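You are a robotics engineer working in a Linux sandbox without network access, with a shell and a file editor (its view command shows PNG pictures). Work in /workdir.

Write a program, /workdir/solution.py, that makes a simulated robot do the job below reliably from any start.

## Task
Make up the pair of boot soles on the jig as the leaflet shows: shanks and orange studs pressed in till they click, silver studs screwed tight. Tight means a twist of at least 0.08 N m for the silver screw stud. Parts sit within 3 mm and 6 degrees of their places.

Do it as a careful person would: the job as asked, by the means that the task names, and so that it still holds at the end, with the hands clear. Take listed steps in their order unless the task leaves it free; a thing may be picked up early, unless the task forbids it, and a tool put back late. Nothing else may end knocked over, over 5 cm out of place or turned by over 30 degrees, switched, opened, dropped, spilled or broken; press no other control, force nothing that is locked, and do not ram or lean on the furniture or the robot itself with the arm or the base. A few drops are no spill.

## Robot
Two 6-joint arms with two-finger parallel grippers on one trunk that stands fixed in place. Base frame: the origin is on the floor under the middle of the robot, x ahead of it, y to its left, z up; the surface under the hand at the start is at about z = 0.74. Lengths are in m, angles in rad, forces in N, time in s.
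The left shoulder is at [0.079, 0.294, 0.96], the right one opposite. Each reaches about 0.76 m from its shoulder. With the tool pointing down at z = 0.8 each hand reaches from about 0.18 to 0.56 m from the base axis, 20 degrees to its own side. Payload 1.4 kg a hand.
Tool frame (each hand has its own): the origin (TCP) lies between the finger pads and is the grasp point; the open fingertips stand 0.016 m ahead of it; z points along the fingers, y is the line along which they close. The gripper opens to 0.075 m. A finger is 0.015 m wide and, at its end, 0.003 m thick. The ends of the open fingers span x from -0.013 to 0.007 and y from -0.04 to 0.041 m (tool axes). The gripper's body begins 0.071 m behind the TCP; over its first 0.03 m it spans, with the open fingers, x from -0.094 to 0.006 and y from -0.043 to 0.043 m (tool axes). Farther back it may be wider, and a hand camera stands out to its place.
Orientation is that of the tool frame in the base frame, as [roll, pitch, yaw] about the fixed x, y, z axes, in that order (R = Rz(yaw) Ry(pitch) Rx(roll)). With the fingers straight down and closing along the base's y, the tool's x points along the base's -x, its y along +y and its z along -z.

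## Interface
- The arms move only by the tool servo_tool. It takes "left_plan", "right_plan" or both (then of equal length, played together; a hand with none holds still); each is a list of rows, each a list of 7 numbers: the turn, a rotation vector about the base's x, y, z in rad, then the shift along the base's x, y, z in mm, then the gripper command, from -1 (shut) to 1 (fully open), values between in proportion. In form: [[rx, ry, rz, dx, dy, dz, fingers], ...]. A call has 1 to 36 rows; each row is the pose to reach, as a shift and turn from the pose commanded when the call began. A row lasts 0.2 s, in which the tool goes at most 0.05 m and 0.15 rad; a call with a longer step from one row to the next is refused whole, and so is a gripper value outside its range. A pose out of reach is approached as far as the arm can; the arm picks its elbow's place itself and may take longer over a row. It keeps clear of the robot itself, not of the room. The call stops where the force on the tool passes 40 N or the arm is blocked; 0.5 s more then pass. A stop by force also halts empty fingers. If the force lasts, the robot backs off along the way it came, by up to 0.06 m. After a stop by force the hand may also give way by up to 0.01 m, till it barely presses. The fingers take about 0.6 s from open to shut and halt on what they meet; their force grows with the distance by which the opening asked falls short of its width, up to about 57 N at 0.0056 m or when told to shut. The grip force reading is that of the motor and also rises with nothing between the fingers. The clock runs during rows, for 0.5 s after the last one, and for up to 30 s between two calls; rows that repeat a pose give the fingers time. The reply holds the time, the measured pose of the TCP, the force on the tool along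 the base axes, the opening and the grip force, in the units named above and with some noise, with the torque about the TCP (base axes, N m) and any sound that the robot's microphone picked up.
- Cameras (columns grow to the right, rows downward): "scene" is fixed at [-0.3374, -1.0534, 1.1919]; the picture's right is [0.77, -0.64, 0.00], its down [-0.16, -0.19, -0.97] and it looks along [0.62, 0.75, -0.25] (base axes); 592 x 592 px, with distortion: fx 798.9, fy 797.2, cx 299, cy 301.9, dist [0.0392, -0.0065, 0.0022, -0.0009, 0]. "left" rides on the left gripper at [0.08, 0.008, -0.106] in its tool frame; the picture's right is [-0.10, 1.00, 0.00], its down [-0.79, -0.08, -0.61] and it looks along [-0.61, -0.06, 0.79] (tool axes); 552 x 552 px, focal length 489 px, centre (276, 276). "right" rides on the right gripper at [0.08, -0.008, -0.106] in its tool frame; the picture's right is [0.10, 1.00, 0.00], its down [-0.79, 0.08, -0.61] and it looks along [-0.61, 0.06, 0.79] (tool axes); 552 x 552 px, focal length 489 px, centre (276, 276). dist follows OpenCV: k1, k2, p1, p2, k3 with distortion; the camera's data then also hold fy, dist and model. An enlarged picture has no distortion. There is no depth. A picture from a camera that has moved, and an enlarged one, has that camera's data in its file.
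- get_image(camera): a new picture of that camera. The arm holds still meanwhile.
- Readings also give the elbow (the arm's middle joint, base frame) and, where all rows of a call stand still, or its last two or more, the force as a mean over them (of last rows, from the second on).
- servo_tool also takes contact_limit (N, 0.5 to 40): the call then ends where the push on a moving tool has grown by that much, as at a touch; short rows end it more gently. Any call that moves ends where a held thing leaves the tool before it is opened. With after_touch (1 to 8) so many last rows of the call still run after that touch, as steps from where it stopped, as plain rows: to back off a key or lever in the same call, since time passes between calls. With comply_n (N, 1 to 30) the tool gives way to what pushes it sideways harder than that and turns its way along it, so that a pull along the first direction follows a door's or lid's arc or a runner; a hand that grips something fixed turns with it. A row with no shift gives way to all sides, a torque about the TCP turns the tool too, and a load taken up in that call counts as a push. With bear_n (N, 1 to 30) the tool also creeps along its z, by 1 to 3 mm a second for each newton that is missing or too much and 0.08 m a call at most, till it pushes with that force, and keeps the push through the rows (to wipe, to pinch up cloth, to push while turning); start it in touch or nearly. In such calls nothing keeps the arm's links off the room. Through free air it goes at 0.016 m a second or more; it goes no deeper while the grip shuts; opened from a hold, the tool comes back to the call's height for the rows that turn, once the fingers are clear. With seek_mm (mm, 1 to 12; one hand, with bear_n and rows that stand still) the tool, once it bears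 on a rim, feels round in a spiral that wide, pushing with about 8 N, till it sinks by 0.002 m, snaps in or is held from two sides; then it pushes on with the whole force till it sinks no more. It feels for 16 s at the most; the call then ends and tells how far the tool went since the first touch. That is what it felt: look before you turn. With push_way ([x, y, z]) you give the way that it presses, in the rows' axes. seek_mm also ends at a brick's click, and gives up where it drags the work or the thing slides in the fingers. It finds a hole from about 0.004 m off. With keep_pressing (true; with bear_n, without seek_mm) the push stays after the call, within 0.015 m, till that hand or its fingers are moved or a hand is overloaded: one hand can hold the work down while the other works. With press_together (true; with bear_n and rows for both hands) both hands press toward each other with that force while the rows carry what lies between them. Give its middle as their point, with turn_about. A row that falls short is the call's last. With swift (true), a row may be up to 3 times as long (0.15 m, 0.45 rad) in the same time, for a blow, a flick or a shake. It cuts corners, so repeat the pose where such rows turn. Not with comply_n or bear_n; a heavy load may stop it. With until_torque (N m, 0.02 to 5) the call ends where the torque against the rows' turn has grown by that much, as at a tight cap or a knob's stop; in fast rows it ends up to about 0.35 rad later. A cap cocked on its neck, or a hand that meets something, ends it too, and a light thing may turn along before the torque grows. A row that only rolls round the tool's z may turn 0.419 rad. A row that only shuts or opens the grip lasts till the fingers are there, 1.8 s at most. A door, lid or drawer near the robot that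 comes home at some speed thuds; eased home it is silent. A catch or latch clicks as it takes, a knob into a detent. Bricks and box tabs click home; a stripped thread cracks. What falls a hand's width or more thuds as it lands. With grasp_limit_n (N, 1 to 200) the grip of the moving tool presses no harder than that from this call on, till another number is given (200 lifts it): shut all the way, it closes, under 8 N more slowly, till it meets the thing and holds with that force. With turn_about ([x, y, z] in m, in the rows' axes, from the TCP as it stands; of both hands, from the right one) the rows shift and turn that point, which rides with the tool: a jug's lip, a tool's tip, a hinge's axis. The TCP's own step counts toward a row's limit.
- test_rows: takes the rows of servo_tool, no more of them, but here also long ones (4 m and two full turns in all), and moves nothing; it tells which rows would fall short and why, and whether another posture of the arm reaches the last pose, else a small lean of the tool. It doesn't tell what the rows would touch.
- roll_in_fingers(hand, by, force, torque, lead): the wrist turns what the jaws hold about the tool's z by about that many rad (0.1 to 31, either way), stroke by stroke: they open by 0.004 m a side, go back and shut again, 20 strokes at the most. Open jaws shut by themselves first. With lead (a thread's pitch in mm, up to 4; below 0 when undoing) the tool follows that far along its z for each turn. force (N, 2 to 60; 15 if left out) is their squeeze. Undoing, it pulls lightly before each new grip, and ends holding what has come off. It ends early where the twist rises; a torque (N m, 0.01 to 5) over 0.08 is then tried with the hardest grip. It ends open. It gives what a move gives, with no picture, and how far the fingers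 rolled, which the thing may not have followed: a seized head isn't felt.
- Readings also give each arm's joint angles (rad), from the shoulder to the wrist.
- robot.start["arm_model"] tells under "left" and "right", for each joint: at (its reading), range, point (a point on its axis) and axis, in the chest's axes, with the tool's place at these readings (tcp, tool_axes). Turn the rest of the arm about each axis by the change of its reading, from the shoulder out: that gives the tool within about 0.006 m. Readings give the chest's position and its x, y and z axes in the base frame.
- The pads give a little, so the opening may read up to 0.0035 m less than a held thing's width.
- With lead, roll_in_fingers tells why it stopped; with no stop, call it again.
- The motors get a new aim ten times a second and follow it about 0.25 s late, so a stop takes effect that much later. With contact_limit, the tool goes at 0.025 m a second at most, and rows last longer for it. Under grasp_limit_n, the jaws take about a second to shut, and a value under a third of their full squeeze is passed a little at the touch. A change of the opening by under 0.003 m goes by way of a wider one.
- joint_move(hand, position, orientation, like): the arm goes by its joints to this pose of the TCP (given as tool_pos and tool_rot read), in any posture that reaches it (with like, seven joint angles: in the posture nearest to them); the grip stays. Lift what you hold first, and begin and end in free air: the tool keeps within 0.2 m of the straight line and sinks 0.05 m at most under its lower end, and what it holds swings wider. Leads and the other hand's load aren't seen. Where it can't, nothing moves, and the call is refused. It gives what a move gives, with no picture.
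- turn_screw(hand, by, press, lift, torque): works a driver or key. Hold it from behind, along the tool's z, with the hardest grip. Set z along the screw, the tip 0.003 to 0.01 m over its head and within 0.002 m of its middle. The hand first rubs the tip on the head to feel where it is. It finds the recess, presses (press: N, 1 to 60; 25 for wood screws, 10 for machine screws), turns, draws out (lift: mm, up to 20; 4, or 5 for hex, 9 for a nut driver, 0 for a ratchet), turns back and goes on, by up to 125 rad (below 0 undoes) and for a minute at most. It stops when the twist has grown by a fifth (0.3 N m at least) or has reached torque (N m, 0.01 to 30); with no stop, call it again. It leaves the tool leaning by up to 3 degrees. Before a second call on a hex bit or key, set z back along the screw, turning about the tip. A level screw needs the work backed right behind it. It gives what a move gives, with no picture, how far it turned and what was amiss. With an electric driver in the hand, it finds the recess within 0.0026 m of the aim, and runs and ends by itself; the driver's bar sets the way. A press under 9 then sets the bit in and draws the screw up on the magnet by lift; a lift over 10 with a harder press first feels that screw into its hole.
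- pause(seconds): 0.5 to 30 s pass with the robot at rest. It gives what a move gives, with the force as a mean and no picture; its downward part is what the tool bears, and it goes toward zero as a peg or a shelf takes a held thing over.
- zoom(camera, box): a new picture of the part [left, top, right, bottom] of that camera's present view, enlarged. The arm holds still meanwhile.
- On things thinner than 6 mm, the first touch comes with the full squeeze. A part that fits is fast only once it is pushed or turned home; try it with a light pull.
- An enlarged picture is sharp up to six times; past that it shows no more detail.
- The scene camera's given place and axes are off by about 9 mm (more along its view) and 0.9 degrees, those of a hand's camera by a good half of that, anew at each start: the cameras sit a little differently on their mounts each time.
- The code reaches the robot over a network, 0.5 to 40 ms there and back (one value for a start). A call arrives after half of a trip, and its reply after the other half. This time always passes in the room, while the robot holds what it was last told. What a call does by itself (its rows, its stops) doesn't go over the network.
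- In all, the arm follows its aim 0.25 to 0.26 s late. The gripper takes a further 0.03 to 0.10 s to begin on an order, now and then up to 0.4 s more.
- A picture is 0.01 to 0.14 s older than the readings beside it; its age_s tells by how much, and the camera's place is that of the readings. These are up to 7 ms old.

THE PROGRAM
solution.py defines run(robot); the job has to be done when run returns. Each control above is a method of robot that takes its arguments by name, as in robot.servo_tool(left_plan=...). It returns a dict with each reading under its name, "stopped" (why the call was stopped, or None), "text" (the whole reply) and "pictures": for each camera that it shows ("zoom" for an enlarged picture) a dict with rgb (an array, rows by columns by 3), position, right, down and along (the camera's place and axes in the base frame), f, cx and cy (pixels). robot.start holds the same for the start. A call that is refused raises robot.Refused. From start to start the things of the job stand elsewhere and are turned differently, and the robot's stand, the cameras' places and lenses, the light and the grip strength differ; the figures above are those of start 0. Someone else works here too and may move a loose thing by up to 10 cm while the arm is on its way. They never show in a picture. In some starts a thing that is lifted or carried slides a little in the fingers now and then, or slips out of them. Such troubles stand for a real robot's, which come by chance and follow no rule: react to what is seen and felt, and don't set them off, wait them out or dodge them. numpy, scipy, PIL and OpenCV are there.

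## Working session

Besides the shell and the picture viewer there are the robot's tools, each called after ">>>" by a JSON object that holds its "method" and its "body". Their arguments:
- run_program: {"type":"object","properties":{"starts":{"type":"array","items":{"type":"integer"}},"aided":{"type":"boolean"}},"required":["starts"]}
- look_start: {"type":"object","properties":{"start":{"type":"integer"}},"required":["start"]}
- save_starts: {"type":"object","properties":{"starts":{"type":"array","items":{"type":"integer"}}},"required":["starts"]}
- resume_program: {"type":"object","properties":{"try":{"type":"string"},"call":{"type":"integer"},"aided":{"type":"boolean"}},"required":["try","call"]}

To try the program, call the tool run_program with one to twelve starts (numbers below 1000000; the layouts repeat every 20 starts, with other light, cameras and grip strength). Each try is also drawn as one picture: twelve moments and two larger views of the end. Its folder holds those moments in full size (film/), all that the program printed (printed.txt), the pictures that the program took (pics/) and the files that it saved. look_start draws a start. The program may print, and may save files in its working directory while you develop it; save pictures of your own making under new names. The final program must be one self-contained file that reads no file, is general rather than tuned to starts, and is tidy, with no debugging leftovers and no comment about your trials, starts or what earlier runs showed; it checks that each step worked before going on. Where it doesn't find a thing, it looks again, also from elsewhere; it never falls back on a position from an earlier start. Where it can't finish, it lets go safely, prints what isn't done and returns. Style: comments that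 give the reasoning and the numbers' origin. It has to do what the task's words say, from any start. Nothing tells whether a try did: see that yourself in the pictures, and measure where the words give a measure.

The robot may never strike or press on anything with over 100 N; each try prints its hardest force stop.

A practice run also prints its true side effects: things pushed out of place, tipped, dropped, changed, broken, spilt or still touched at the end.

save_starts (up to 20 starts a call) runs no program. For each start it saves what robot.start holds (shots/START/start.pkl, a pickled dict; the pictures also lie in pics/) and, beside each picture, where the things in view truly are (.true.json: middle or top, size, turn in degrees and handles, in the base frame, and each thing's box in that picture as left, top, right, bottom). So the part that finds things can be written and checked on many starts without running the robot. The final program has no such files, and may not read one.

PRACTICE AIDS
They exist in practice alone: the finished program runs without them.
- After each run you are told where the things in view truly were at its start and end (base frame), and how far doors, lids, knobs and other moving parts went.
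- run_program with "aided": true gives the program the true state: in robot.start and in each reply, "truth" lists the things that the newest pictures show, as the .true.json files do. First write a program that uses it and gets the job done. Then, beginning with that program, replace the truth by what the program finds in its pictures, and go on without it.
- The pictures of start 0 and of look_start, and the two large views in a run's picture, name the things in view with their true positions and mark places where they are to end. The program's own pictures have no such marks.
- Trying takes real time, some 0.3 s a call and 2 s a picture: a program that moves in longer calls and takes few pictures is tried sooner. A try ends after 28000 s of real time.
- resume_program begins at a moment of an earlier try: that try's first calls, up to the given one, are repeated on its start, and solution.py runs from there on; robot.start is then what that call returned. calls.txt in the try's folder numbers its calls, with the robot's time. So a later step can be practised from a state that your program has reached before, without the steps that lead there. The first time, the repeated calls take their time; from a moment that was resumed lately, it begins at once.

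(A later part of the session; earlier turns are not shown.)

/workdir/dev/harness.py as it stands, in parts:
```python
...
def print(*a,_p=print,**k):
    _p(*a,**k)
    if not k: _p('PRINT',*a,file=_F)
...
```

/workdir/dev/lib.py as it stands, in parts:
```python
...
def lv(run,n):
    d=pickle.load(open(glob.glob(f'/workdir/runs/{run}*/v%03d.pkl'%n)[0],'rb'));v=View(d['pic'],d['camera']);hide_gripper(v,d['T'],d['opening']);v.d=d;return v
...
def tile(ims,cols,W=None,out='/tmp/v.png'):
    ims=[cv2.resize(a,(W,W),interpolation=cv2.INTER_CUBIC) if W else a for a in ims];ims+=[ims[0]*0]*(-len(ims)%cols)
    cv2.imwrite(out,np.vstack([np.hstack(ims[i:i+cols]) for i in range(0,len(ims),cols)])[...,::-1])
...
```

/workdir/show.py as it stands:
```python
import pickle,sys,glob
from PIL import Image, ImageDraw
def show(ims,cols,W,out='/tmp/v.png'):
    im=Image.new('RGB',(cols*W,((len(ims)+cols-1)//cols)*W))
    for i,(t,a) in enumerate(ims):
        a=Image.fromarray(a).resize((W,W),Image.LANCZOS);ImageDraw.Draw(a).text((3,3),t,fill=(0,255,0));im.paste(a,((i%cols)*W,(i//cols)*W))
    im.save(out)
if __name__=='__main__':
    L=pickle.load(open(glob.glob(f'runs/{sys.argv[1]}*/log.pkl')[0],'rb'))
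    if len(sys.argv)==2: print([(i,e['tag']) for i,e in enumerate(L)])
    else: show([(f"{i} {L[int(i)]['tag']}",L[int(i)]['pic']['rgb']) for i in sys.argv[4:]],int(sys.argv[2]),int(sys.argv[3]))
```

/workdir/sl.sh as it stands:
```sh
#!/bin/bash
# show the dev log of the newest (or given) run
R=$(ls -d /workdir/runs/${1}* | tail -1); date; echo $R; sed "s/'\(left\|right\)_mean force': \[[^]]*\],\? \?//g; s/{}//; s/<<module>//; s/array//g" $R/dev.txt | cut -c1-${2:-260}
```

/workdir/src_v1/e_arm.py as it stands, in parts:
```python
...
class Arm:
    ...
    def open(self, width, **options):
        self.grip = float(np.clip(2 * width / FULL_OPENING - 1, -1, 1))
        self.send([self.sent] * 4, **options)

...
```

```bash
cd /workdir; ./sl.sh 035_start92 230 | awk '/===== 3/{p=1} p' | grep -v "TEXT" | cut -c1-210 | head -120
```

```text
===== 3 right clamp bar 15:11:29
   PLAN clamp bar turn 0 shift 0 [43.0 -39.0 -0.0]
#71 t=142.6  right go<take<once  (18, ([206.5, -32.4, -109.5])) -> [648.6 -335.8 792.6] F [-2.8, 0.0, 0.7] M [-0.02, 0.01, 0.04] w 0.0612 0.0   5.6s
#72 pic 28 right ['see_loose', 'take'] 1.6s
   fit see_loose share 0.95 n 284 x [1.6 -3.0 0.1 0.0 -0.3 0.4 -0.3 0.0] doubt [0.3 0.3 0.2 0.3 0.1 0.2] T [669.2 -323.7 752.6] [0.2 -0.2 86.0]
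#73 t=145.0  right land<take<once  (9, ([11.3, 8.9, -22.7])) -> [659.6 -327.1 769.6] F [-2.5, 0.4, -0.4] M [0.01, 0.02, 0.02] w 0.0612 0.1   1.5s
   LAND lead [1.5 1.4 -2.2] [-0.2 -0.2 -0.1] off [-0.3 -0.1 -0.3] [0.1 0.0 -0.1]
#74 pic 29 right ['see_loose', 'take'] 1.0s
   fit see_loose share 0.67 n 183 x [1.1 -1.6 -0.3 -0.1 -0.2 0.2 0.1 -0.2] doubt [0.3 0.4 0.2 0.3 0.1 0.2] T [670.8 -322.7 752.3] [0.3 -0.4 86.2]
#75 t=146.4  right press<take<once  (4, ([-8.8, 0.0, -13.2])) -> [659.1 -326.7 766.5] F [-1.0, 0.5, 2.3] M [-0.08, -0.07, -0.05] w 0.061 0.1   3.6s
   PRESS (2,)  moved [-0.5 0.4 -3.1] [0.0 0.1 -0.2]
#76 pic 30 right ['see_loose', 'take'] 1.0s
   fit see_loose share 0.55 n 145 x [-1.5 2.2 -0.3 0.0 0.1 0.1 -0.4 -0.1] doubt [0.3 0.4 0.2 0.3 0.1 0.3] T [668.6 -324.0 752.6] [0.3 -0.3 86.3]
#77 t=149.2  right land<settle<take  (11, ([9.0, -0.8, 11.8])) -> [660.1 -327.3 768.6] F [-1.9, 0.5, 0.7] M [-0.02, -0.02, 0.0] w 0.0609 0.1   3.6s
   LAND lead [1.4 1.1 -2.3] [-0.0 -0.2 -0.1] off [0.2 0.5 0.2] [-0.2 -0.0 -0.0]
#78 t=150.6  right jaws<take<once  (3, ([0.0, 0.0, 0.0])) -> [662.2 -325.8 770.9] F [1.5, -0.5, 1.1] M [0.02, 0.01, 0.03] w 0.0264 0.6   3.5s
#79 t=151.9  right jaws<take<once  (3, ([0.0, 0.0, 0.0])) -> [663.0 -327.0 767.9] F [0.1, -1.3, 0.0] M [0.0, -0.04, 0.04] w 0.0612 0.0   2.1s
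PRINT Trying again: the clamp bar lay askew.
#80 t=153.2  right go<search<locate  (4, ([1.6, -0.6, 23.7])) -> [662.1 -326.4 785.2] F [9.1, -2.2, -1.9] M [0.01, 0.01, 0.03] w 0.0612 0.2   1.1s
#81 t=157.6  right go<search<locate  (19, ([-219.6, 24.8, 109.8])) -> [441.9 -302.3 902.3] F [-0.3, 0.3, 0.8] M [-0.01, 0.03, 0.02] w 0.0748 0.1   3.0s
#82 pic 31 right ['search', 'locate'] 1.1s
   fit fits_on share 1.00 n 191 x [-1.0 0.2 -0.1 -0.0 0.0 2.4 -0.8 0.5] doubt [0.2 0.5 0.4 0.1 0.1 0.2] T [668.4 -326.7 752.4] [-0.0 0.0 74.4]
   fit fits_on share 0.83 n 163 x [0.7 0.2 0.1 -0.0 -0.0 2.5 -0.1 0.3] doubt [0.4 0.6 0.5 0.1 0.1 0.2] T [684.7 -325.0 739.6] [-0.0 -0.0 74.5]
   fit fits_on share 0.91 n 171 x [-1.0 -0.0 -0.1 -0.0 0.0 2.5 -1.2 0.6] doubt [0.3 0.6 0.5 0.1 0.1 0.2] T [658.3 -327.9 760.4] [-0.0 0.0 74.5]
   fit find share 1.00 n 191 x [0.3 -1.5 -1.0 -4.0 -0.7 0.8 -1.0 0.5] doubt [0.4 2.1 1.8 2.3 1.6 1.7] T [670.0 -326.9 751.4] [-3.0 -3.2 75.2]
   fit fits_on share 1.00 n 71 x [-0.3 -0.5 -0.1 -0.0 0.0 1.7 -0.6 0.0 0.0] doubt [0.2 0.5 0.5 0.1 0.1 0.6] T [607.0 -311.0 752.4] [-0.0 0.0 85.7]
   fit fits_on share 1.00 n 36 x [-0.1 0.0 -0.0 -0.0 0.0 0.0 -0.3 0.0] doubt [0.3 0.2 0.5 0.1 0.1 4.9] T [509.9 -328.5 752.5] [-0.0 0.0 0.0]
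   fit fits_on share 1.00 n 36 x [0.0 0.0 -0.0 -0.0 0.0 -0.2 -0.1 0.0] doubt [0.3 0.2 0.5 0.1 0.1 4.9] T [513.8 -278.7 752.5] [-0.0 0.0 -0.2]
   fit fits_on share 1.00 n 34 x [0.0 -0.1 -0.0 -0.0 -0.0 0.1 -0.4 0.0] doubt [0.4 0.2 0.5 0.1 0.1 4.8] T [554.9 -332.0 752.5] [-0.0 -0.0 0.1]
   fit fits_on share 1.00 n 33 x [0.1 -0.0 -0.0 -0.0 0.0 -0.1 -0.3 0.0] doubt [0.4 0.2 0.5 0.1 0.1 4.9] T [558.6 -282.2 752.5] [-0.0 0.0 -0.1]
   fit fits_on share 0.83 n 101 x [-1.5 0.5 0.1 0.0 0.0 -11.4 0.0 0.1 0.0 0.2] doubt [0.2 0.1 0.5 0.1 0.1 1.7] T [464.7 -325.0 752.6] [0.0 0.0 0.6]
   fit fits_on share 0.62 n 75 x [-1.4 1.3 0.1 0.0 0.0 6.6 0.1 0.1 -0.0 0.3] doubt [0.2 0.2 0.5 0.1 0.1 2.1] T [464.4 -324.9 752.6] [0.0 0.0 38.6]
   fit fits_on share 0.83 n 90 x [-0.8 1.4 0.0 0.0 -0.0 2.6 0.0 0.1 0.0 0.2] doubt [0.1 0.2 0.5 0.1 0.1 1.6] T [464.7 -325.0 752.5] [0.0 0.0 54.6]
   fit fits_on share 0.74 n 90 x [-0.9 0.7 0.1 0.0 -0.0 5.8 -0.0 0.3 0.0 0.2] doubt [0.2 0.2 0.5 0.1 0.1 1.6] T [468.6 -275.2 752.6] [0.0 -0.0 53.8]
   fit fits_on share 0.77 n 90 x [-0.5 1.0 0.1 0.0 -0.0 -7.3 -0.0 0.3 0.0 0.2] doubt [0.2 0.2 0.5 0.1 0.1 1.9] T [468.6 -275.1 752.6] [0.0 0.0 60.7]
   fit fits_on share 0.60 n 70 x [-0.9 1.4 0.0 -0.0 -0.0 3.8 -0.1 -0.0 0.0 0.3] doubt [0.1 0.3 0.5 0.1 0.1 2.4] T [468.3 -275.8 752.5] [-0.0 -0.0 91.8]
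   PLAN clamp bar turn 0 shift 0 [41.0 -30.0 -0.0]
#83 t=164.7  right go<take<once  (17, ([208.6, -33.9, -109.3])) -> [649.9 -336.9 792.3] F [-3.2, 0.7, 1.0] M [-0.01, 0.01, 0.01] w 0.053 0.1   5.5s
#84 pic 32 right ['see_loose', 'take'] 1.5s
   fit see_loose share 0.93 n 280 x [3.0 -2.4 0.1 -0.0 -0.3 0.2 -0.4 0.1] doubt [0.4 0.3 0.3 0.3 0.1 0.1] T [671.5 -324.5 752.6] [0.2 -0.3 74.6]
#85 t=167.2  right land<take<once  (9, ([12.1, 9.2, -22.3])) -> [663.8 -328.1 771.3] F [-2.0, 0.1, 1.3] M [-0.03, -0.03, 0.03] w 0.053 0.0   2.1s
   LAND lead [1.1 1.2 -2.7] [-0.1 -0.1 0.1] off [1.7 -0.3 1.3] [0.0 -0.5 0.2]
#86 pic 33 right ['see_loose', 'take'] 1.1s
   fit see_loose share 0.71 n 197 x [0.9 -1.4 -0.4 -0.1 -0.2 -0.1 0.4 -0.1] doubt [0.4 0.3 0.2 0.3 0.1 0.1] T [673.2 -324.0 752.2] [0.2 -0.5 74.6]
#87 t=168.3  right press<take<once  (3, ([-6.6, -1.2, -12.0])) -> [662.3 -328.6 766.9] F [1.6, -0.9, 2.6] M [0.04, 0.07, 0.03] w 0.053 0.2   3.6s
   PRESS (2,)  moved [-1.4 -0.6 -4.4] [-0.2 0.3 0.1]
#88 pic 34 right ['see_loose', 'take'] 1.1s
   fit see_loose share 0.63 n 173 x [-1.4 1.3 -0.4 -0.0 0.1 0.0 -0.3 0.8] doubt [0.3 0.3 0.2 0.3 0.1 0.1] T [671.5 -325.1 752.7] [0.1 -0.4 74.6]
#89 t=171.0  right land<settle<take  (10, ([5.8, 0.7, 9.9])) -> [663.4 -328.5 769.7] F [-1.3, 0.4, 0.7] M [0.02, 0.01, 0.04] w 0.053 0.1   3.7s
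   LAND lead [0.4 1.1 -3.3] [0.0 0.1 -0.0] off [1.1 0.1 1.1] [-0.2 -0.3 0.2]
#90 t=173.5  right land<settle<take  (10, ([-0.6, -0.0, -0.6])) -> [662.8 -328.6 767.3] F [-1.9, 0.0, 0.5] M [-0.01, 0.0, 0.04] w 0.053 0.0   2.5s
   LAND lead [0.1 1.2 -2.5] [0.2 0.2 -0.2] off [0.5 -0.1 -1.4] [-0.3 -0.2 0.3]
#91 t=176.1  right land<settle<take  (10, ([-0.3, 0.1, 0.8])) -> [663.1 -328.4 769.0] F [-2.0, 0.2, 0.7] M [0.04, -0.01, 0.0] w 0.053 0.1   3.0s
   LAND lead [-0.3 1.1 -2.7] [0.0 0.1 -0.2] off [0.8 0.1 0.3] [0.3 0.2 0.0]
#92 t=177.6  right jaws<take<once  (3, ([0.0, 0.0, 0.0])) -> [665.2 -329.1 768.1] F [-9.4, 1.5, 0.9] M [0.08, -0.13, 0.01] w 0.0172 55.7   2.5s
#93 t=180.8  right go<enter<once  (22, ([-149.5, 328.1, 38.7])) -> [576.5 -87.7 826.2] F [0.8, -0.7, -1.2] M [0.12, -0.03, -0.01] w 0.0001 40.7 stopped in row 14 (right hand): the held thing left the tool; the 
PRINT Trying again: the right arm was stopped: stopped in row 14 (right hand): the held thing left the tool; the commanded pose is now the measured one.
#94 t=186.1  right go<search<locate  (21, ([-133.0, -214.5, 73.5])) -> [443.7 -303.5 902.3] F [-0.3, 0.6, -0.3] M [0.03, 0.05, 0.02] w 0.0751 0.0   3.9s
#95 pic 35 right ['search', 'locate'] 1.5s
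   fit fits_on share 0.52 n 99 x [-11.7 0.0 -0.0 0.0 -0.0 1.6 -0.3 0.2] doubt [0.7 0.4 0.5 0.1 0.1 0.2] T [645.5 -254.5 752.5] [0.0 -0.0 49.6]
   fit fits_on share 0.56 n 101 x [-6.6 -0.0 -0.1 0.0 0.0 1.6 0.3 0.5] doubt [0.7 0.4 0.5 0.1 0.1 0.2] T [663.0 -248.2 739.4] [-0.0 0.0 49.6]
   fit fits_on share 0.57 n 110 x [-12.6 0.0 -0.0 0.0 -0.0 1.6 -0.7 0.8] doubt [0.6 0.3 0.5 0.1 0.1 0.2] T [636.3 -256.8 760.5] [0.0 -0.0 49.6]
   fit fits_on share 0.88 n 63 x [-0.2 -0.7 -0.1 -0.0 0.0 2.3 -0.6 0.0 0.0] doubt [0.3 0.5 0.5 0.1 0.1 0.7] T [606.8 -310.5 752.4] [-0.0 0.0 86.3]
   fit fits_on share 1.00 n 36 x [0.1 -0.1 -0.0 -0.0 0.0 0.1 -0.3 0.0] doubt [0.3 0.2 0.5 0.1 0.1 4.9] T [509.9 -328.1 752.5] [-0.0 0.0 0.1]
   fit fits_on share 1.00 n 36 x [-0.0 -0.0 -0.0 0.0 0.0 -0.1 -0.2 0.0] doubt [0.3 0.2 0.5 0.1 0.1 4.9] T [513.9 -278.2 752.5] [0.0 0.0 -0.1]
   fit fits_on share 1.00 n 34 x [0.1 -0.1 -0.0 -0.0 0.0 0.1 -0.3 0.0] doubt [0.4 0.2 0.5 0.1 0.1 4.8] T [554.9 -331.6 752.5] [-0.0 0.0 0.1]
   fit fits_on share 1.00 n 33 x [0.2 0.1 -0.0 0.0 0.0 -0.1 -0.2 0.0] doubt [0.4 0.2 0.5 0.1 0.1 4.9] T [558.7 -281.7 752.5] [0.0 0.0 -0.1]
   fit fits_on share 0.85 n 102 x [-1.8 0.7 0.1 0.0 0.0 -8.2 -0.0 0.1 0.1 0.2] doubt [0.2 0.1 0.5 0.1 0.1 1.6] T [464.6 -324.6 752.6] [0.0 0.0 -2.2]
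   fit fits_on share 0.52 n 64 x [-1.4 0.9 0.0 -0.0 0.0 0.3 -0.1 0.1 -0.1 0.2] doubt [0.2 0.2 0.5 0.1 0.1 2.3] T [464.9 -324.9 752.5] [-0.0 0.0 26.3]
   fit fits_on share 0.84 n 92 x [-0.9 1.6 0.1 0.0 0.0 7.4 0.0 0.1 0.1 0.3] doubt [0.2 0.2 0.5 0.1 0.1 1.7] T [464.7 -324.6 752.6] [0.0 0.0 53.4]
   fit fits_on share 0.77 n 93 x [-1.1 1.1 0.1 -0.0 -0.0 1.1 -0.0 0.3 0.0 0.2] doubt [0.2 0.2 0.5 0.1 0.1 1.6] T [468.7 -274.7 752.6] [-0.0 -0.0 55.1]
   fit fits_on share 0.70 n 83 x [-0.6 1.8 0.0 0.0 -0.0 -6.5 0.0 0.1 0.0 0.3] doubt [0.2 0.2 0.5 0.1 0.1 2.1] T [468.4 -274.5 752.5] [0.0 -0.0 67.5]
   fit fits_on share 0.59 n 68 x [-0.4 2.0 0.0 -0.0 0.0 3.5 -0.1 0.0 -0.0 0.3] doubt [0.1 0.3 0.5 0.1 0.1 2.3] T [468.2 -275.0 752.5] [-0.0 -0.0 97.5]
#96 t=189.1  right go<search<locate  (9, ([-21.9, 1.2, 0.1])) -> [422.4 -303.1 901.6] F [0.9, -0.2, 0.8] M [-0.01, 0.03, -0.01] w 0.0751 0.0   2.2s
#97 pic 36 right ['search', 'locate'] 1.1s
   fit fits_on share 0.52 n 95 x [-11.0 -0.2 -0.0 -0.0 0.0 2.4 -0.3 0.7] doubt [0.7 0.4 0.5 0.1 0.1 0.2] T [646.1 -254.8 752.5] [-0.0 0.0 50.4]
   fit fits_on share 0.61 n 108 x [-8.1 -0.4 -0.0 -0.0 0.0 2.2 -0.2 0.5] doubt [0.7 0.4 0.5 0.1 0.1 0.3] T [663.9 -249.9 739.5] [-0.0 0.0 50.2]
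   fit fits_on share 0.56 n 106 x [-13.3 -0.1 -0.0 0.0 -0.0 2.5 -0.6 0.9] doubt [0.6 0.4 0.5 0.1 0.1 0.2] T [635.1 -257.9 760.5] [0.0 -0.0 50.5]
   fit find share 0.61 n 111 x [-6.2 2.8 3.6 -2.5 -2.2 1.5 -0.3 0.7] doubt [4.6 3.8 4.8 3.5 1.4 1.0] T [657.7 -252.8 743.1] [-1.4 -3.1 51.7]
   fit fits_on share 0.87 n 60 x [-0.9 -0.5 -0.0 -0.0 -0.0 -3.6 -0.6 0.0 0.0] doubt [0.3 0.5 0.5 0.1 0.1 0.8] T [606.7 -311.0 752.5] [0.0 -0.0 86.4]
   fit fits_on share 1.00 n 35 x [0.1 -0.1 -0.0 -0.0 0.0 0.2 -0.3 0.0] doubt [0.4 0.2 0.5 0.1 0.1 4.8] T [509.8 -328.6 752.5] [-0.0 0.0 0.2]
   fit fits_on share 1.00 n 34 x [-0.0 -0.0 -0.0 -0.0 0.0 -0.1 -0.2 0.0] doubt [0.4 0.2 0.5 0.1 0.1 4.8] T [513.7 -278.8 752.5] [-0.0 0.0 -0.1]
   fit fits_on share 1.00 n 31 x [0.1 0.1 -0.0 -0.0 -0.0 0.1 -0.4 0.0] doubt [0.5 0.2 0.5 0.1 0.1 4.9] T [554.8 -332.1 752.5] [-0.0 -0.0 0.1]
   fit fits_on share 1.00 n 29 x [0.1 -0.1 -0.0 0.0 -0.0 -0.1 -0.3 0.0] doubt [0.5 0.2 0.5 0.1 0.1 4.9] T [558.6 -282.3 752.5] [0.0 -0.0 -0.1]
   fit fits_on share 0.82 n 93 x [-1.8 0.4 0.1 0.0 0.0 -3.8 0.0 0.1 0.1 0.2] doubt [0.3 0.1 0.5 0.1 0.1 1.7] T [464.6 -324.9 752.6] [0.0 0.0 -3.8]
   fit fits_on share 0.65 n 74 x [-1.5 1.7 0.0 0.0 0.0 -2.3 0.1 -0.0 0.1 0.2] doubt [0.3 0.2 0.5 0.1 0.1 2.4] T [464.4 -324.2 752.5] [0.0 0.0 17.7]
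   fit fits_on share 0.72 n 82 x [-1.3 1.5 0.1 -0.0 0.0 7.6 0.0 0.1 0.1 0.3] doubt [0.2 0.2 0.5 0.1 0.1 2.1] T [464.5 -325.0 752.6] [-0.0 0.0 47.6]
   fit fits_on share 0.76 n 84 x [-1.0 1.0 0.1 -0.0 -0.0 4.6 -0.0 0.3 0.1 0.2] doubt [0.3 0.2 0.5 0.1 0.1 1.9] T [468.6 -275.3 752.6] [-0.0 -0.0 52.6]
   fit fits_on share 0.77 n 86 x [-0.8 1.4 0.1 0.0 -0.0 -7.4 -0.0 0.2 0.0 0.3] doubt [0.2 0.2 0.5 0.1 0.1 2.1] T [468.5 -275.4 752.6] [0.0 -0.0 60.6]
   fit fits_on share 0.53 n 59 x [-0.4 1.8 0.0 -0.0 0.0 0.5 -0.1 -0.0 -0.0 0.4] doubt [0.2 0.3 0.5 0.1 0.1 2.7] T [468.2 -275.5 752.5] [-0.0 0.0 88.5]
   PLAN clamp bar turn 0 shift 0 [39.0 -0.0 -0.0]
#98 t=194.4  right go<take<once  (18, ([227.0, 40.1, -121.9])) -> [647.4 -263.2 779.2] F [-1.4, 0.2, -1.1] M [0.01, 0.05, 0.01] w 0.036 0.1   4.3s
#99 pic 37 right ['see_loose', 'take'] 0.9s
   fit see_loose share 0.03 n 10 x [-0.0 0.8 0.1 -0.0 0.0 -0.5 0.1 -0.0] doubt [1.8 0.6 0.7 0.3 0.3 1.6] T [663.2 -249.4 739.6] [-0.0 0.0 49.7]
PRINT Trying again: the clamp bar is no longer where it was seen.
#100 t=195.8  right go<search<locate  (4, ([-1.1, -2.4, 23.3])) -> [646.5 -264.6 792.3] F [-5.1, -0.1, -0.9] M [0.04, -0.06, 0.04] w 0.036 0.1   1.7s
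#101 t=199.8  right go<search<locate  (17, ([-153.6, -38.9, 96.1])) -> [492.7 -303.3 898.2] F [-1.0, -0.3, 1.0] M [0.03, 0.05, 0.04] w 0.075 0.0   3.9s
#102 pic 38 right ['search', 'locate'] 2.1s
   fit fits_on share 0.75 n 116 x [8.5 0.8 0.0 -0.0 0.0 1.6 -0.1 0.5] doubt [0.5 0.4 0.5 0.1 0.1 0.2] T [660.3 -237.4 752.5] [-0.0 0.0 49.6]
   fit fits_on share 0.70 n 112 x [8.4 0.6 0.0 -0.0 0.0 1.6 0.5 0.3] doubt [0.5 0.4 0.5 0.1 0.1 0.2] T [673.8 -235.4 739.5] [-0.0 0.0 49.6]
   fit fits_on share 0.79 n 118 x [8.5 0.8 -0.0 -0.0 0.0 1.6 -0.5 0.7] doubt [0.5 0.4 0.5 0.1 0.1 0.2] T [651.9 -238.5 760.5] [-0.0 -0.0 49.6]
   fit find share 0.71 n 118 x [1.5 -4.8 -6.4 -2.3 3.9 -2.7 -0.0 0.3] doubt [3.8 2.6 3.8 2.4 0.9 0.7] T [664.9 -239.3 746.1] [-3.9 2.6 46.9]
   fit fits_on share 0.88 n 70 x [-2.1 -0.6 -0.1 -0.0 -0.0 -3.6 -0.6 0.0 0.0] doubt [0.2 0.5 0.5 0.1 0.1 0.6] T [607.0 -310.7 752.4] [0.0 -0.0 86.4]
   fit fits_on share 1.00 n 47 x [-0.0 0.0 -0.0 -0.0 0.0 -0.0 -0.3 0.0] doubt [0.3 0.1 0.5 0.1 0.1 4.6] T [510.3 -328.4 752.5] [-0.0 0.0 -0.0]
   fit fits_on share 1.00 n 46 x [0.0 -0.0 -0.0 -0.0 0.0 0.3 -0.1 0.0] doubt [0.3 0.1 0.5 0.1 0.1 4.6] T [514.1 -278.6 752.5] [-0.0 0.0 0.3]
   fit fits_on share 1.00 n 41 x [0.2 -0.2 -0.0 -0.0 0.0 -0.1 -0.3 0.0] doubt [0.4 0.1 0.5 0.1 0.1 4.8] T [555.0 -331.9 752.5] [-0.0 0.0 -0.1]
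   fit fits_on share 1.00 n 39 x [0.1 0.1 -0.0 -0.0 0.0 -0.4 -0.2 0.0] doubt [0.4 0.2 0.5 0.1 0.1 4.8] T [558.9 -282.1 752.5] [-0.0 0.0 -0.4]
   fit fits_on share 0.30 n 13 x [-4.1 -4.4 -0.1 0.0 -0.0 0.7 -0.0 0.0 0.0 0.0] doubt [1.4 1.6 0.5 0.1 0.1 4.9] T [783.3 -26.2 752.4] [0.0 -0.0 36.7]
   fit fits_on share 0.30 n 15 x [-5.2 -1.6 -0.2 0.0 -0.0 -0.7 -0.0 0.1 0.0 0.0] doubt [1.3 0.9 0.5 0.1 0.1 4.8] T [782.5 -25.6 752.3] [0.0 -0.0 55.3]
   fit fits_on share 0.25 n 13 x [-4.9 0.2 -0.1 -0.0 -0.0 -0.7 -0.0 0.0 0.0 0.0] doubt [1.1 1.1 0.5 0.1 0.1 4.8] T [782.7 -25.0 752.4] [0.0 -0.0 75.3]
   PLAN clamp bar turn 0 shift 0 [37.0 -0.0 -0.0]
#103 t=206.7  right go<take<once  (16, ([151.3, 53.6, -106.2])) -> [644.8 -250.7 793.5] F [-1.7, 0.1, -0.3] M [0.02, 0.02, -0.01] w 0.0361 0.0   4.3s
#104 pic 39 right ['see_loose', 'take'] 1.0s
   fit see_loose share 0.23 n 67 x [2.5 2.9 1.9 0.0 0.1 -4.1 0.2 -0.1] doubt [0.8 0.4 0.7 0.3 0.3 0.3] T [659.7 -233.6 754.4] [-0.1 0.1 45.6]
   fit fits_on share 0.26 n 49 x [5.2 -1.0 -0.0 -0.0 0.0 -2.7 -0.5 -0.3] doubt [1.2 0.2 0.5 0.1 0.1 0.1] T [636.0 -262.9 752.5] [-0.0 0.0 39.3]
   fit fits_on share 0.22 n 54 x [13.3 -3.5 0.0 -0.0 0.0 -2.0 0.5 -0.3] doubt [0.5 0.1 0.4 0.1 0.1 0.1] T [659.0 -239.1 739.5] [-0.0 0.0 40.0]
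   fit fits_on share 0.27 n 46 x [0.7 0.7 -0.0 0.0 0.0 -2.7 -0.3 -0.0] doubt [1.1 0.2 0.5 0.1 0.1 0.2] T [622.1 -276.9 760.5] [-0.0 0.0 39.3]
PRINT Trying again: the clamp bar is no longer where it was seen.
#105 t=208.3  right go<search<locate  (4, ([-0.2, -2.1, 24.4])) -> [643.7 -251.9 810.0] F [3.0, 0.3, -0.6] M [-0.02, -0.02, -0.03] w 0.0361 0.0   1.1s
#106 t=212.5  right go<search<locate  (18, ([-201.5, -2.4, 84.4])) -> [443.6 -253.5 901.5] F [0.0, -0.5, 0.2] M [0.03, 0.05, -0.01] w 0.0749 0.0   3.5s
```

```bash
cd /workdir; python3 - <<'E'
exec(open('dev/lib.py').read())
tile([lv('035_start92',n).rgb for n in (34,35,37,38,39,40)],3,700)
E
```

```text
(no output)
```

View /tmp/v.png

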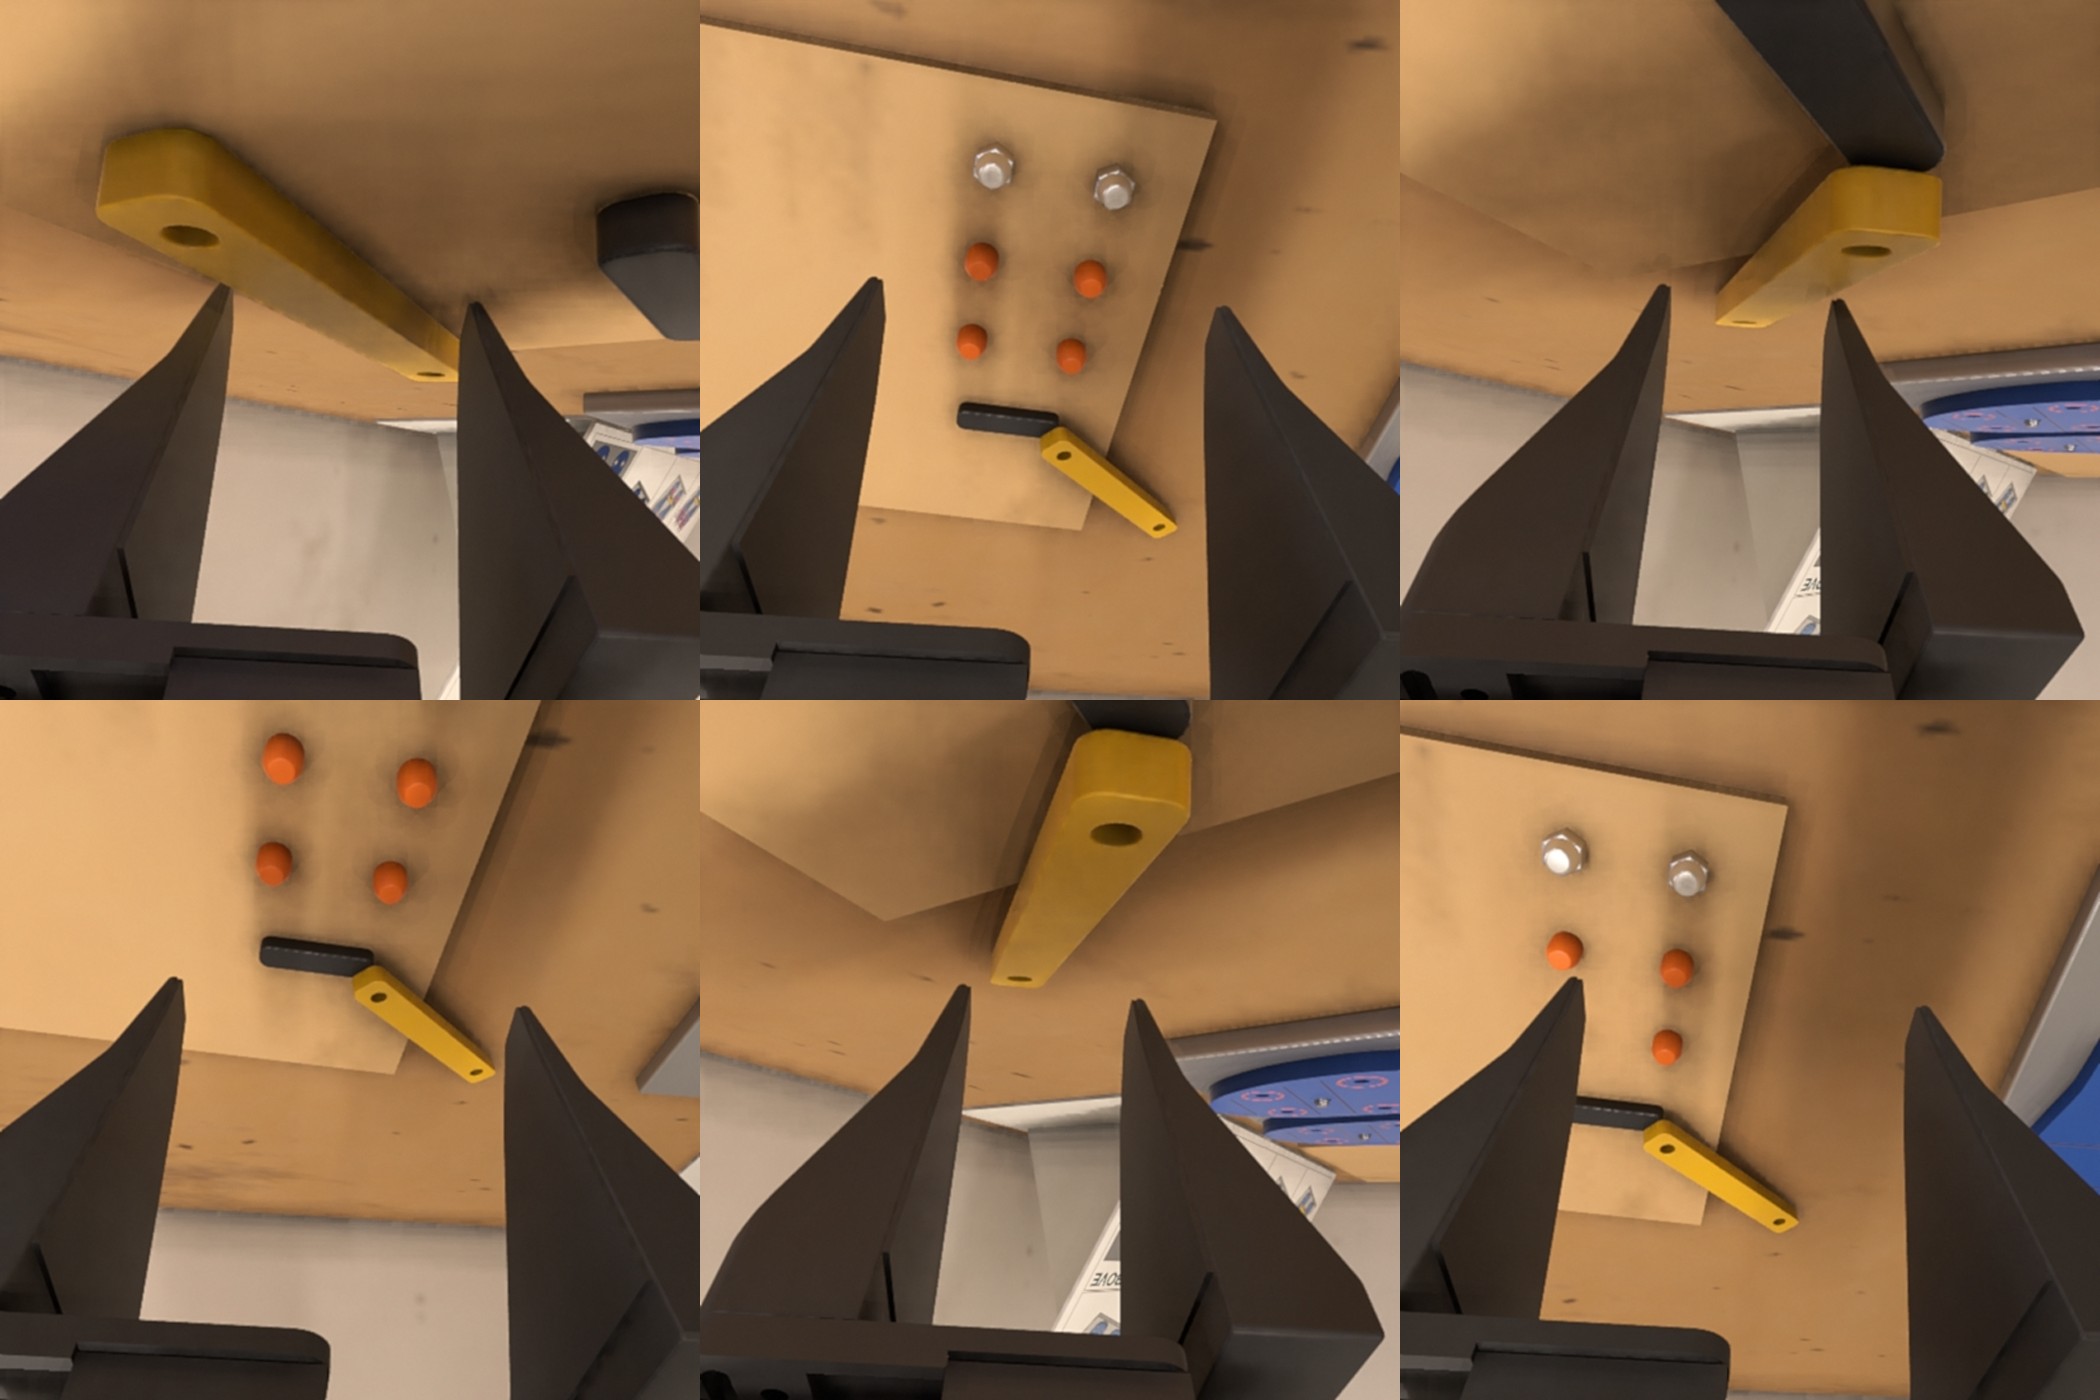

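```bash
cd /workdir; python3 - <<'E'
import glob,re
n=0
for r in sorted(glob.glob('runs/0[23]*_start*')):
    try: L=open(r+'/dev.txt').read().split('\n')
    except: continue
    step=plan=None;n+=1
    for i,l in enumerate(L):
        if l.startswith('====='): step=l[6:-9]
        if 'PLAN' in l: plan=l.strip()
        if l.startswith('#') and ('left the tool' in l) or 'slipped out' in l:
            pr=open(r+'/printed.txt').read().strip().split('\n')[-1][:60]
            print(r[5:],step,'|',plan,'|',re.sub(r'F \[.*?\] M \[.*?\]','',l)[:150],'|',pr)
print(n)
E
./sl.sh 035_start88 230 | grep -n "PRINT\|=====" 
```

```text
028_start29 2 left left sole | None | #61 t=119.2  left go<enter<once  (20, array([-9.4, -277.4, 36.5])) -> [560.7 197.9 825.9]  w 0.0 40.8 stopped in row 12 (left hand): the held thing le | Trying again: the clamp bar lay askew.
029_start54 1 right right sole | None | #36 t=80.0  right go<enter<once  (23, array([8.8, 418.2, 38.3])) -> [572.6 -236.0 838.1]  w 0.0002 38.0 stopped in row 13 (right hand): the held thing | Trying again: the right arm was stopped: stopped in row 13 (
031_start42 3 right clamp bar | DROPPLAN {'step': 3, 'f': 0.5133735114541955} | #139 t=263.2  right go<enter<once  (24, array([-46.5, 177.5, 45.6])) -> [535.4 -87.8 830.4]  w 0.0 39.6 stopped in row 14 (right hand): the held thing | Stopped, because the shank is no longer where it was seen. N
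031_start47 2 left left sole | DROPPLAN {'step': 3, 'f': 0.6412827266595093} | #56 t=119.2  left go<enter<once  (20, array([-3.5, -273.3, 37.2])) -> [536.2 81.8 836.0]  w 0.0001 44.0 stopped in row 15 (left hand): the held thing  | Trying again: the right arm was stopped: the held thing left
032_start72 3 right clamp bar | None | #82 t=154.3  right jaws<take<once  (3, array([0.0, 0.0, 0.0])) -> [665.7 -326.3 774.9]  w 0.0259 0.0 stopped in row 2 (right hand): the held thing lef | Stopped, because the clamp bar is no longer where it was see
033_start62 3 right clamp bar | PLAN clamp bar turn 180 shift 20 [41.0 27.0 0.0] | #99 t=189.5  right go<enter<once  (36, array([-151.6, 278.0, 42.7])) -> [536.9 -67.6 826.6]  w 0.0001 38.7 stopped in row 30 (right hand): the held th | Stopped, because the clamp bar is no longer where it was see
033_start63 3 right clamp bar | PLAN clamp bar turn 180 shift 40 [43.0 27.0 0.0] | #93 t=173.7  right go<enter<once  (36, array([-158.3, 225.1, 41.7])) -> [613.9 -182.7 817.6]  w 0.0 40.2 stopped in row 18 (right hand): the held thin | Stopped, because the clamp bar is no longer where it was see
033_start66 1 right right sole | PLAN right sole turn 0 shift 0 [28.0 -0.0 -0.0] | #37 t=79.8  right go<enter<once  (23, array([8.5, 391.9, 38.8])) -> [554.2 -105.1 827.4]  w 0.0 31.0 stopped in row 16 (right hand): the held thing le | Trying again: the clamp bar sticks on its pins.
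033_start66 3 right clamp bar | PLAN clamp bar turn 180 shift 40 [43.0 24.0 0.0] | #117 t=220.1  right go<enter<once  (36, array([-151.9, 226.1, 47.3])) -> [540.8 -93.7 824.1]  w 0.0 40.4 stopped in row 30 (right hand): the held thin | Trying again: the clamp bar sticks on its pins.
033_start66 3 right clamp bar | PLAN clamp bar turn 0 shift 40 [27.0 -0.0 -0.0] | #128 t=239.6  right go<enter<once  (22, array([-34.8, 111.2, 44.3])) -> [531.8 -129.0 824.6]  w 0.0002 44.5 stopped in row 11 (right hand): the held t | Trying again: the clamp bar sticks on its pins.
033_start71 3 right clamp bar | PLAN clamp bar turn 180 shift 40 [43.0 24.0 0.0] | #92 t=176.9  right go<enter<once  (34, array([-159.6, 223.9, 42.3])) -> [542.3 -74.6 831.0]  w 0.0 44.4 stopped in row 26 (right hand): the held thing | Stopped, because the clamp bar is no longer where it was see
034_start78 3 right clamp bar | PLAN clamp bar turn 180 shift 0 [41.0 27.0 0.0] | #90 t=170.6  right go<enter<once  (36, array([-152.6, 305.9, 42.6])) -> [653.3 -285.8 820.1]  w 0.0002 39.2 stopped in row 9 (right hand): the held th | Both soles are made up.
035_start90 3 right clamp bar | PLAN clamp bar turn 180 shift 0 [37.0 30.0 0.0] | #78 t=150.3  right go<enter<once  (36, array([-131.6, 318.7, 40.8])) -> [596.1 -174.3 823.1]  w 0.0 42.5 stopped in row 18 (right hand): the held thin | Both soles are made up.
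035_start92 3 right clamp bar | PLAN clamp bar turn 0 shift 0 [41.0 -30.0 -0.0] | #93 t=180.8  right go<enter<once  (22, array([-149.5, 328.1, 38.7])) -> [576.5 -87.7 826.2]  w 0.0001 40.7 stopped in row 14 (right hand): the held th | Stopped, because the clamp bar is no longer where it was see
84
58:===== 1 right right sole 15:07:05
112:===== 2 left left sole 15:08:19
190:===== 3 right clamp bar 15:09:38
207:PRINT Trying again: the clamp bar lay askew.
304:===== 4 right shank 15:11:32
361:===== 5 left shank 15:12:41
431:===== 6 left orange stud 15:13:50
608:PRINT Trying again: the orange stud did not find its place.
759:PRINT Trying again: the orange stud did not find its place.
804:===== 7 left orange stud 15:21:19
861:===== 8 left orange stud 15:22:35
917:===== 9 left orange stud 15:23:53
983:===== 10 right orange stud 15:24:55
1033:===== 11 right orange stud 15:26:04
1087:===== 12 right orange stud 15:27:34
1150:===== 13 right orange stud 15:29:38
1206:===== 14 right silver stud 15:30:59
1297:===== 15 right silver stud 15:36:58
1394:===== 16 left silver stud 15:44:29
1490:===== 17 left silver stud 15:50:49
1593:PRINT Both soles are made up.
```

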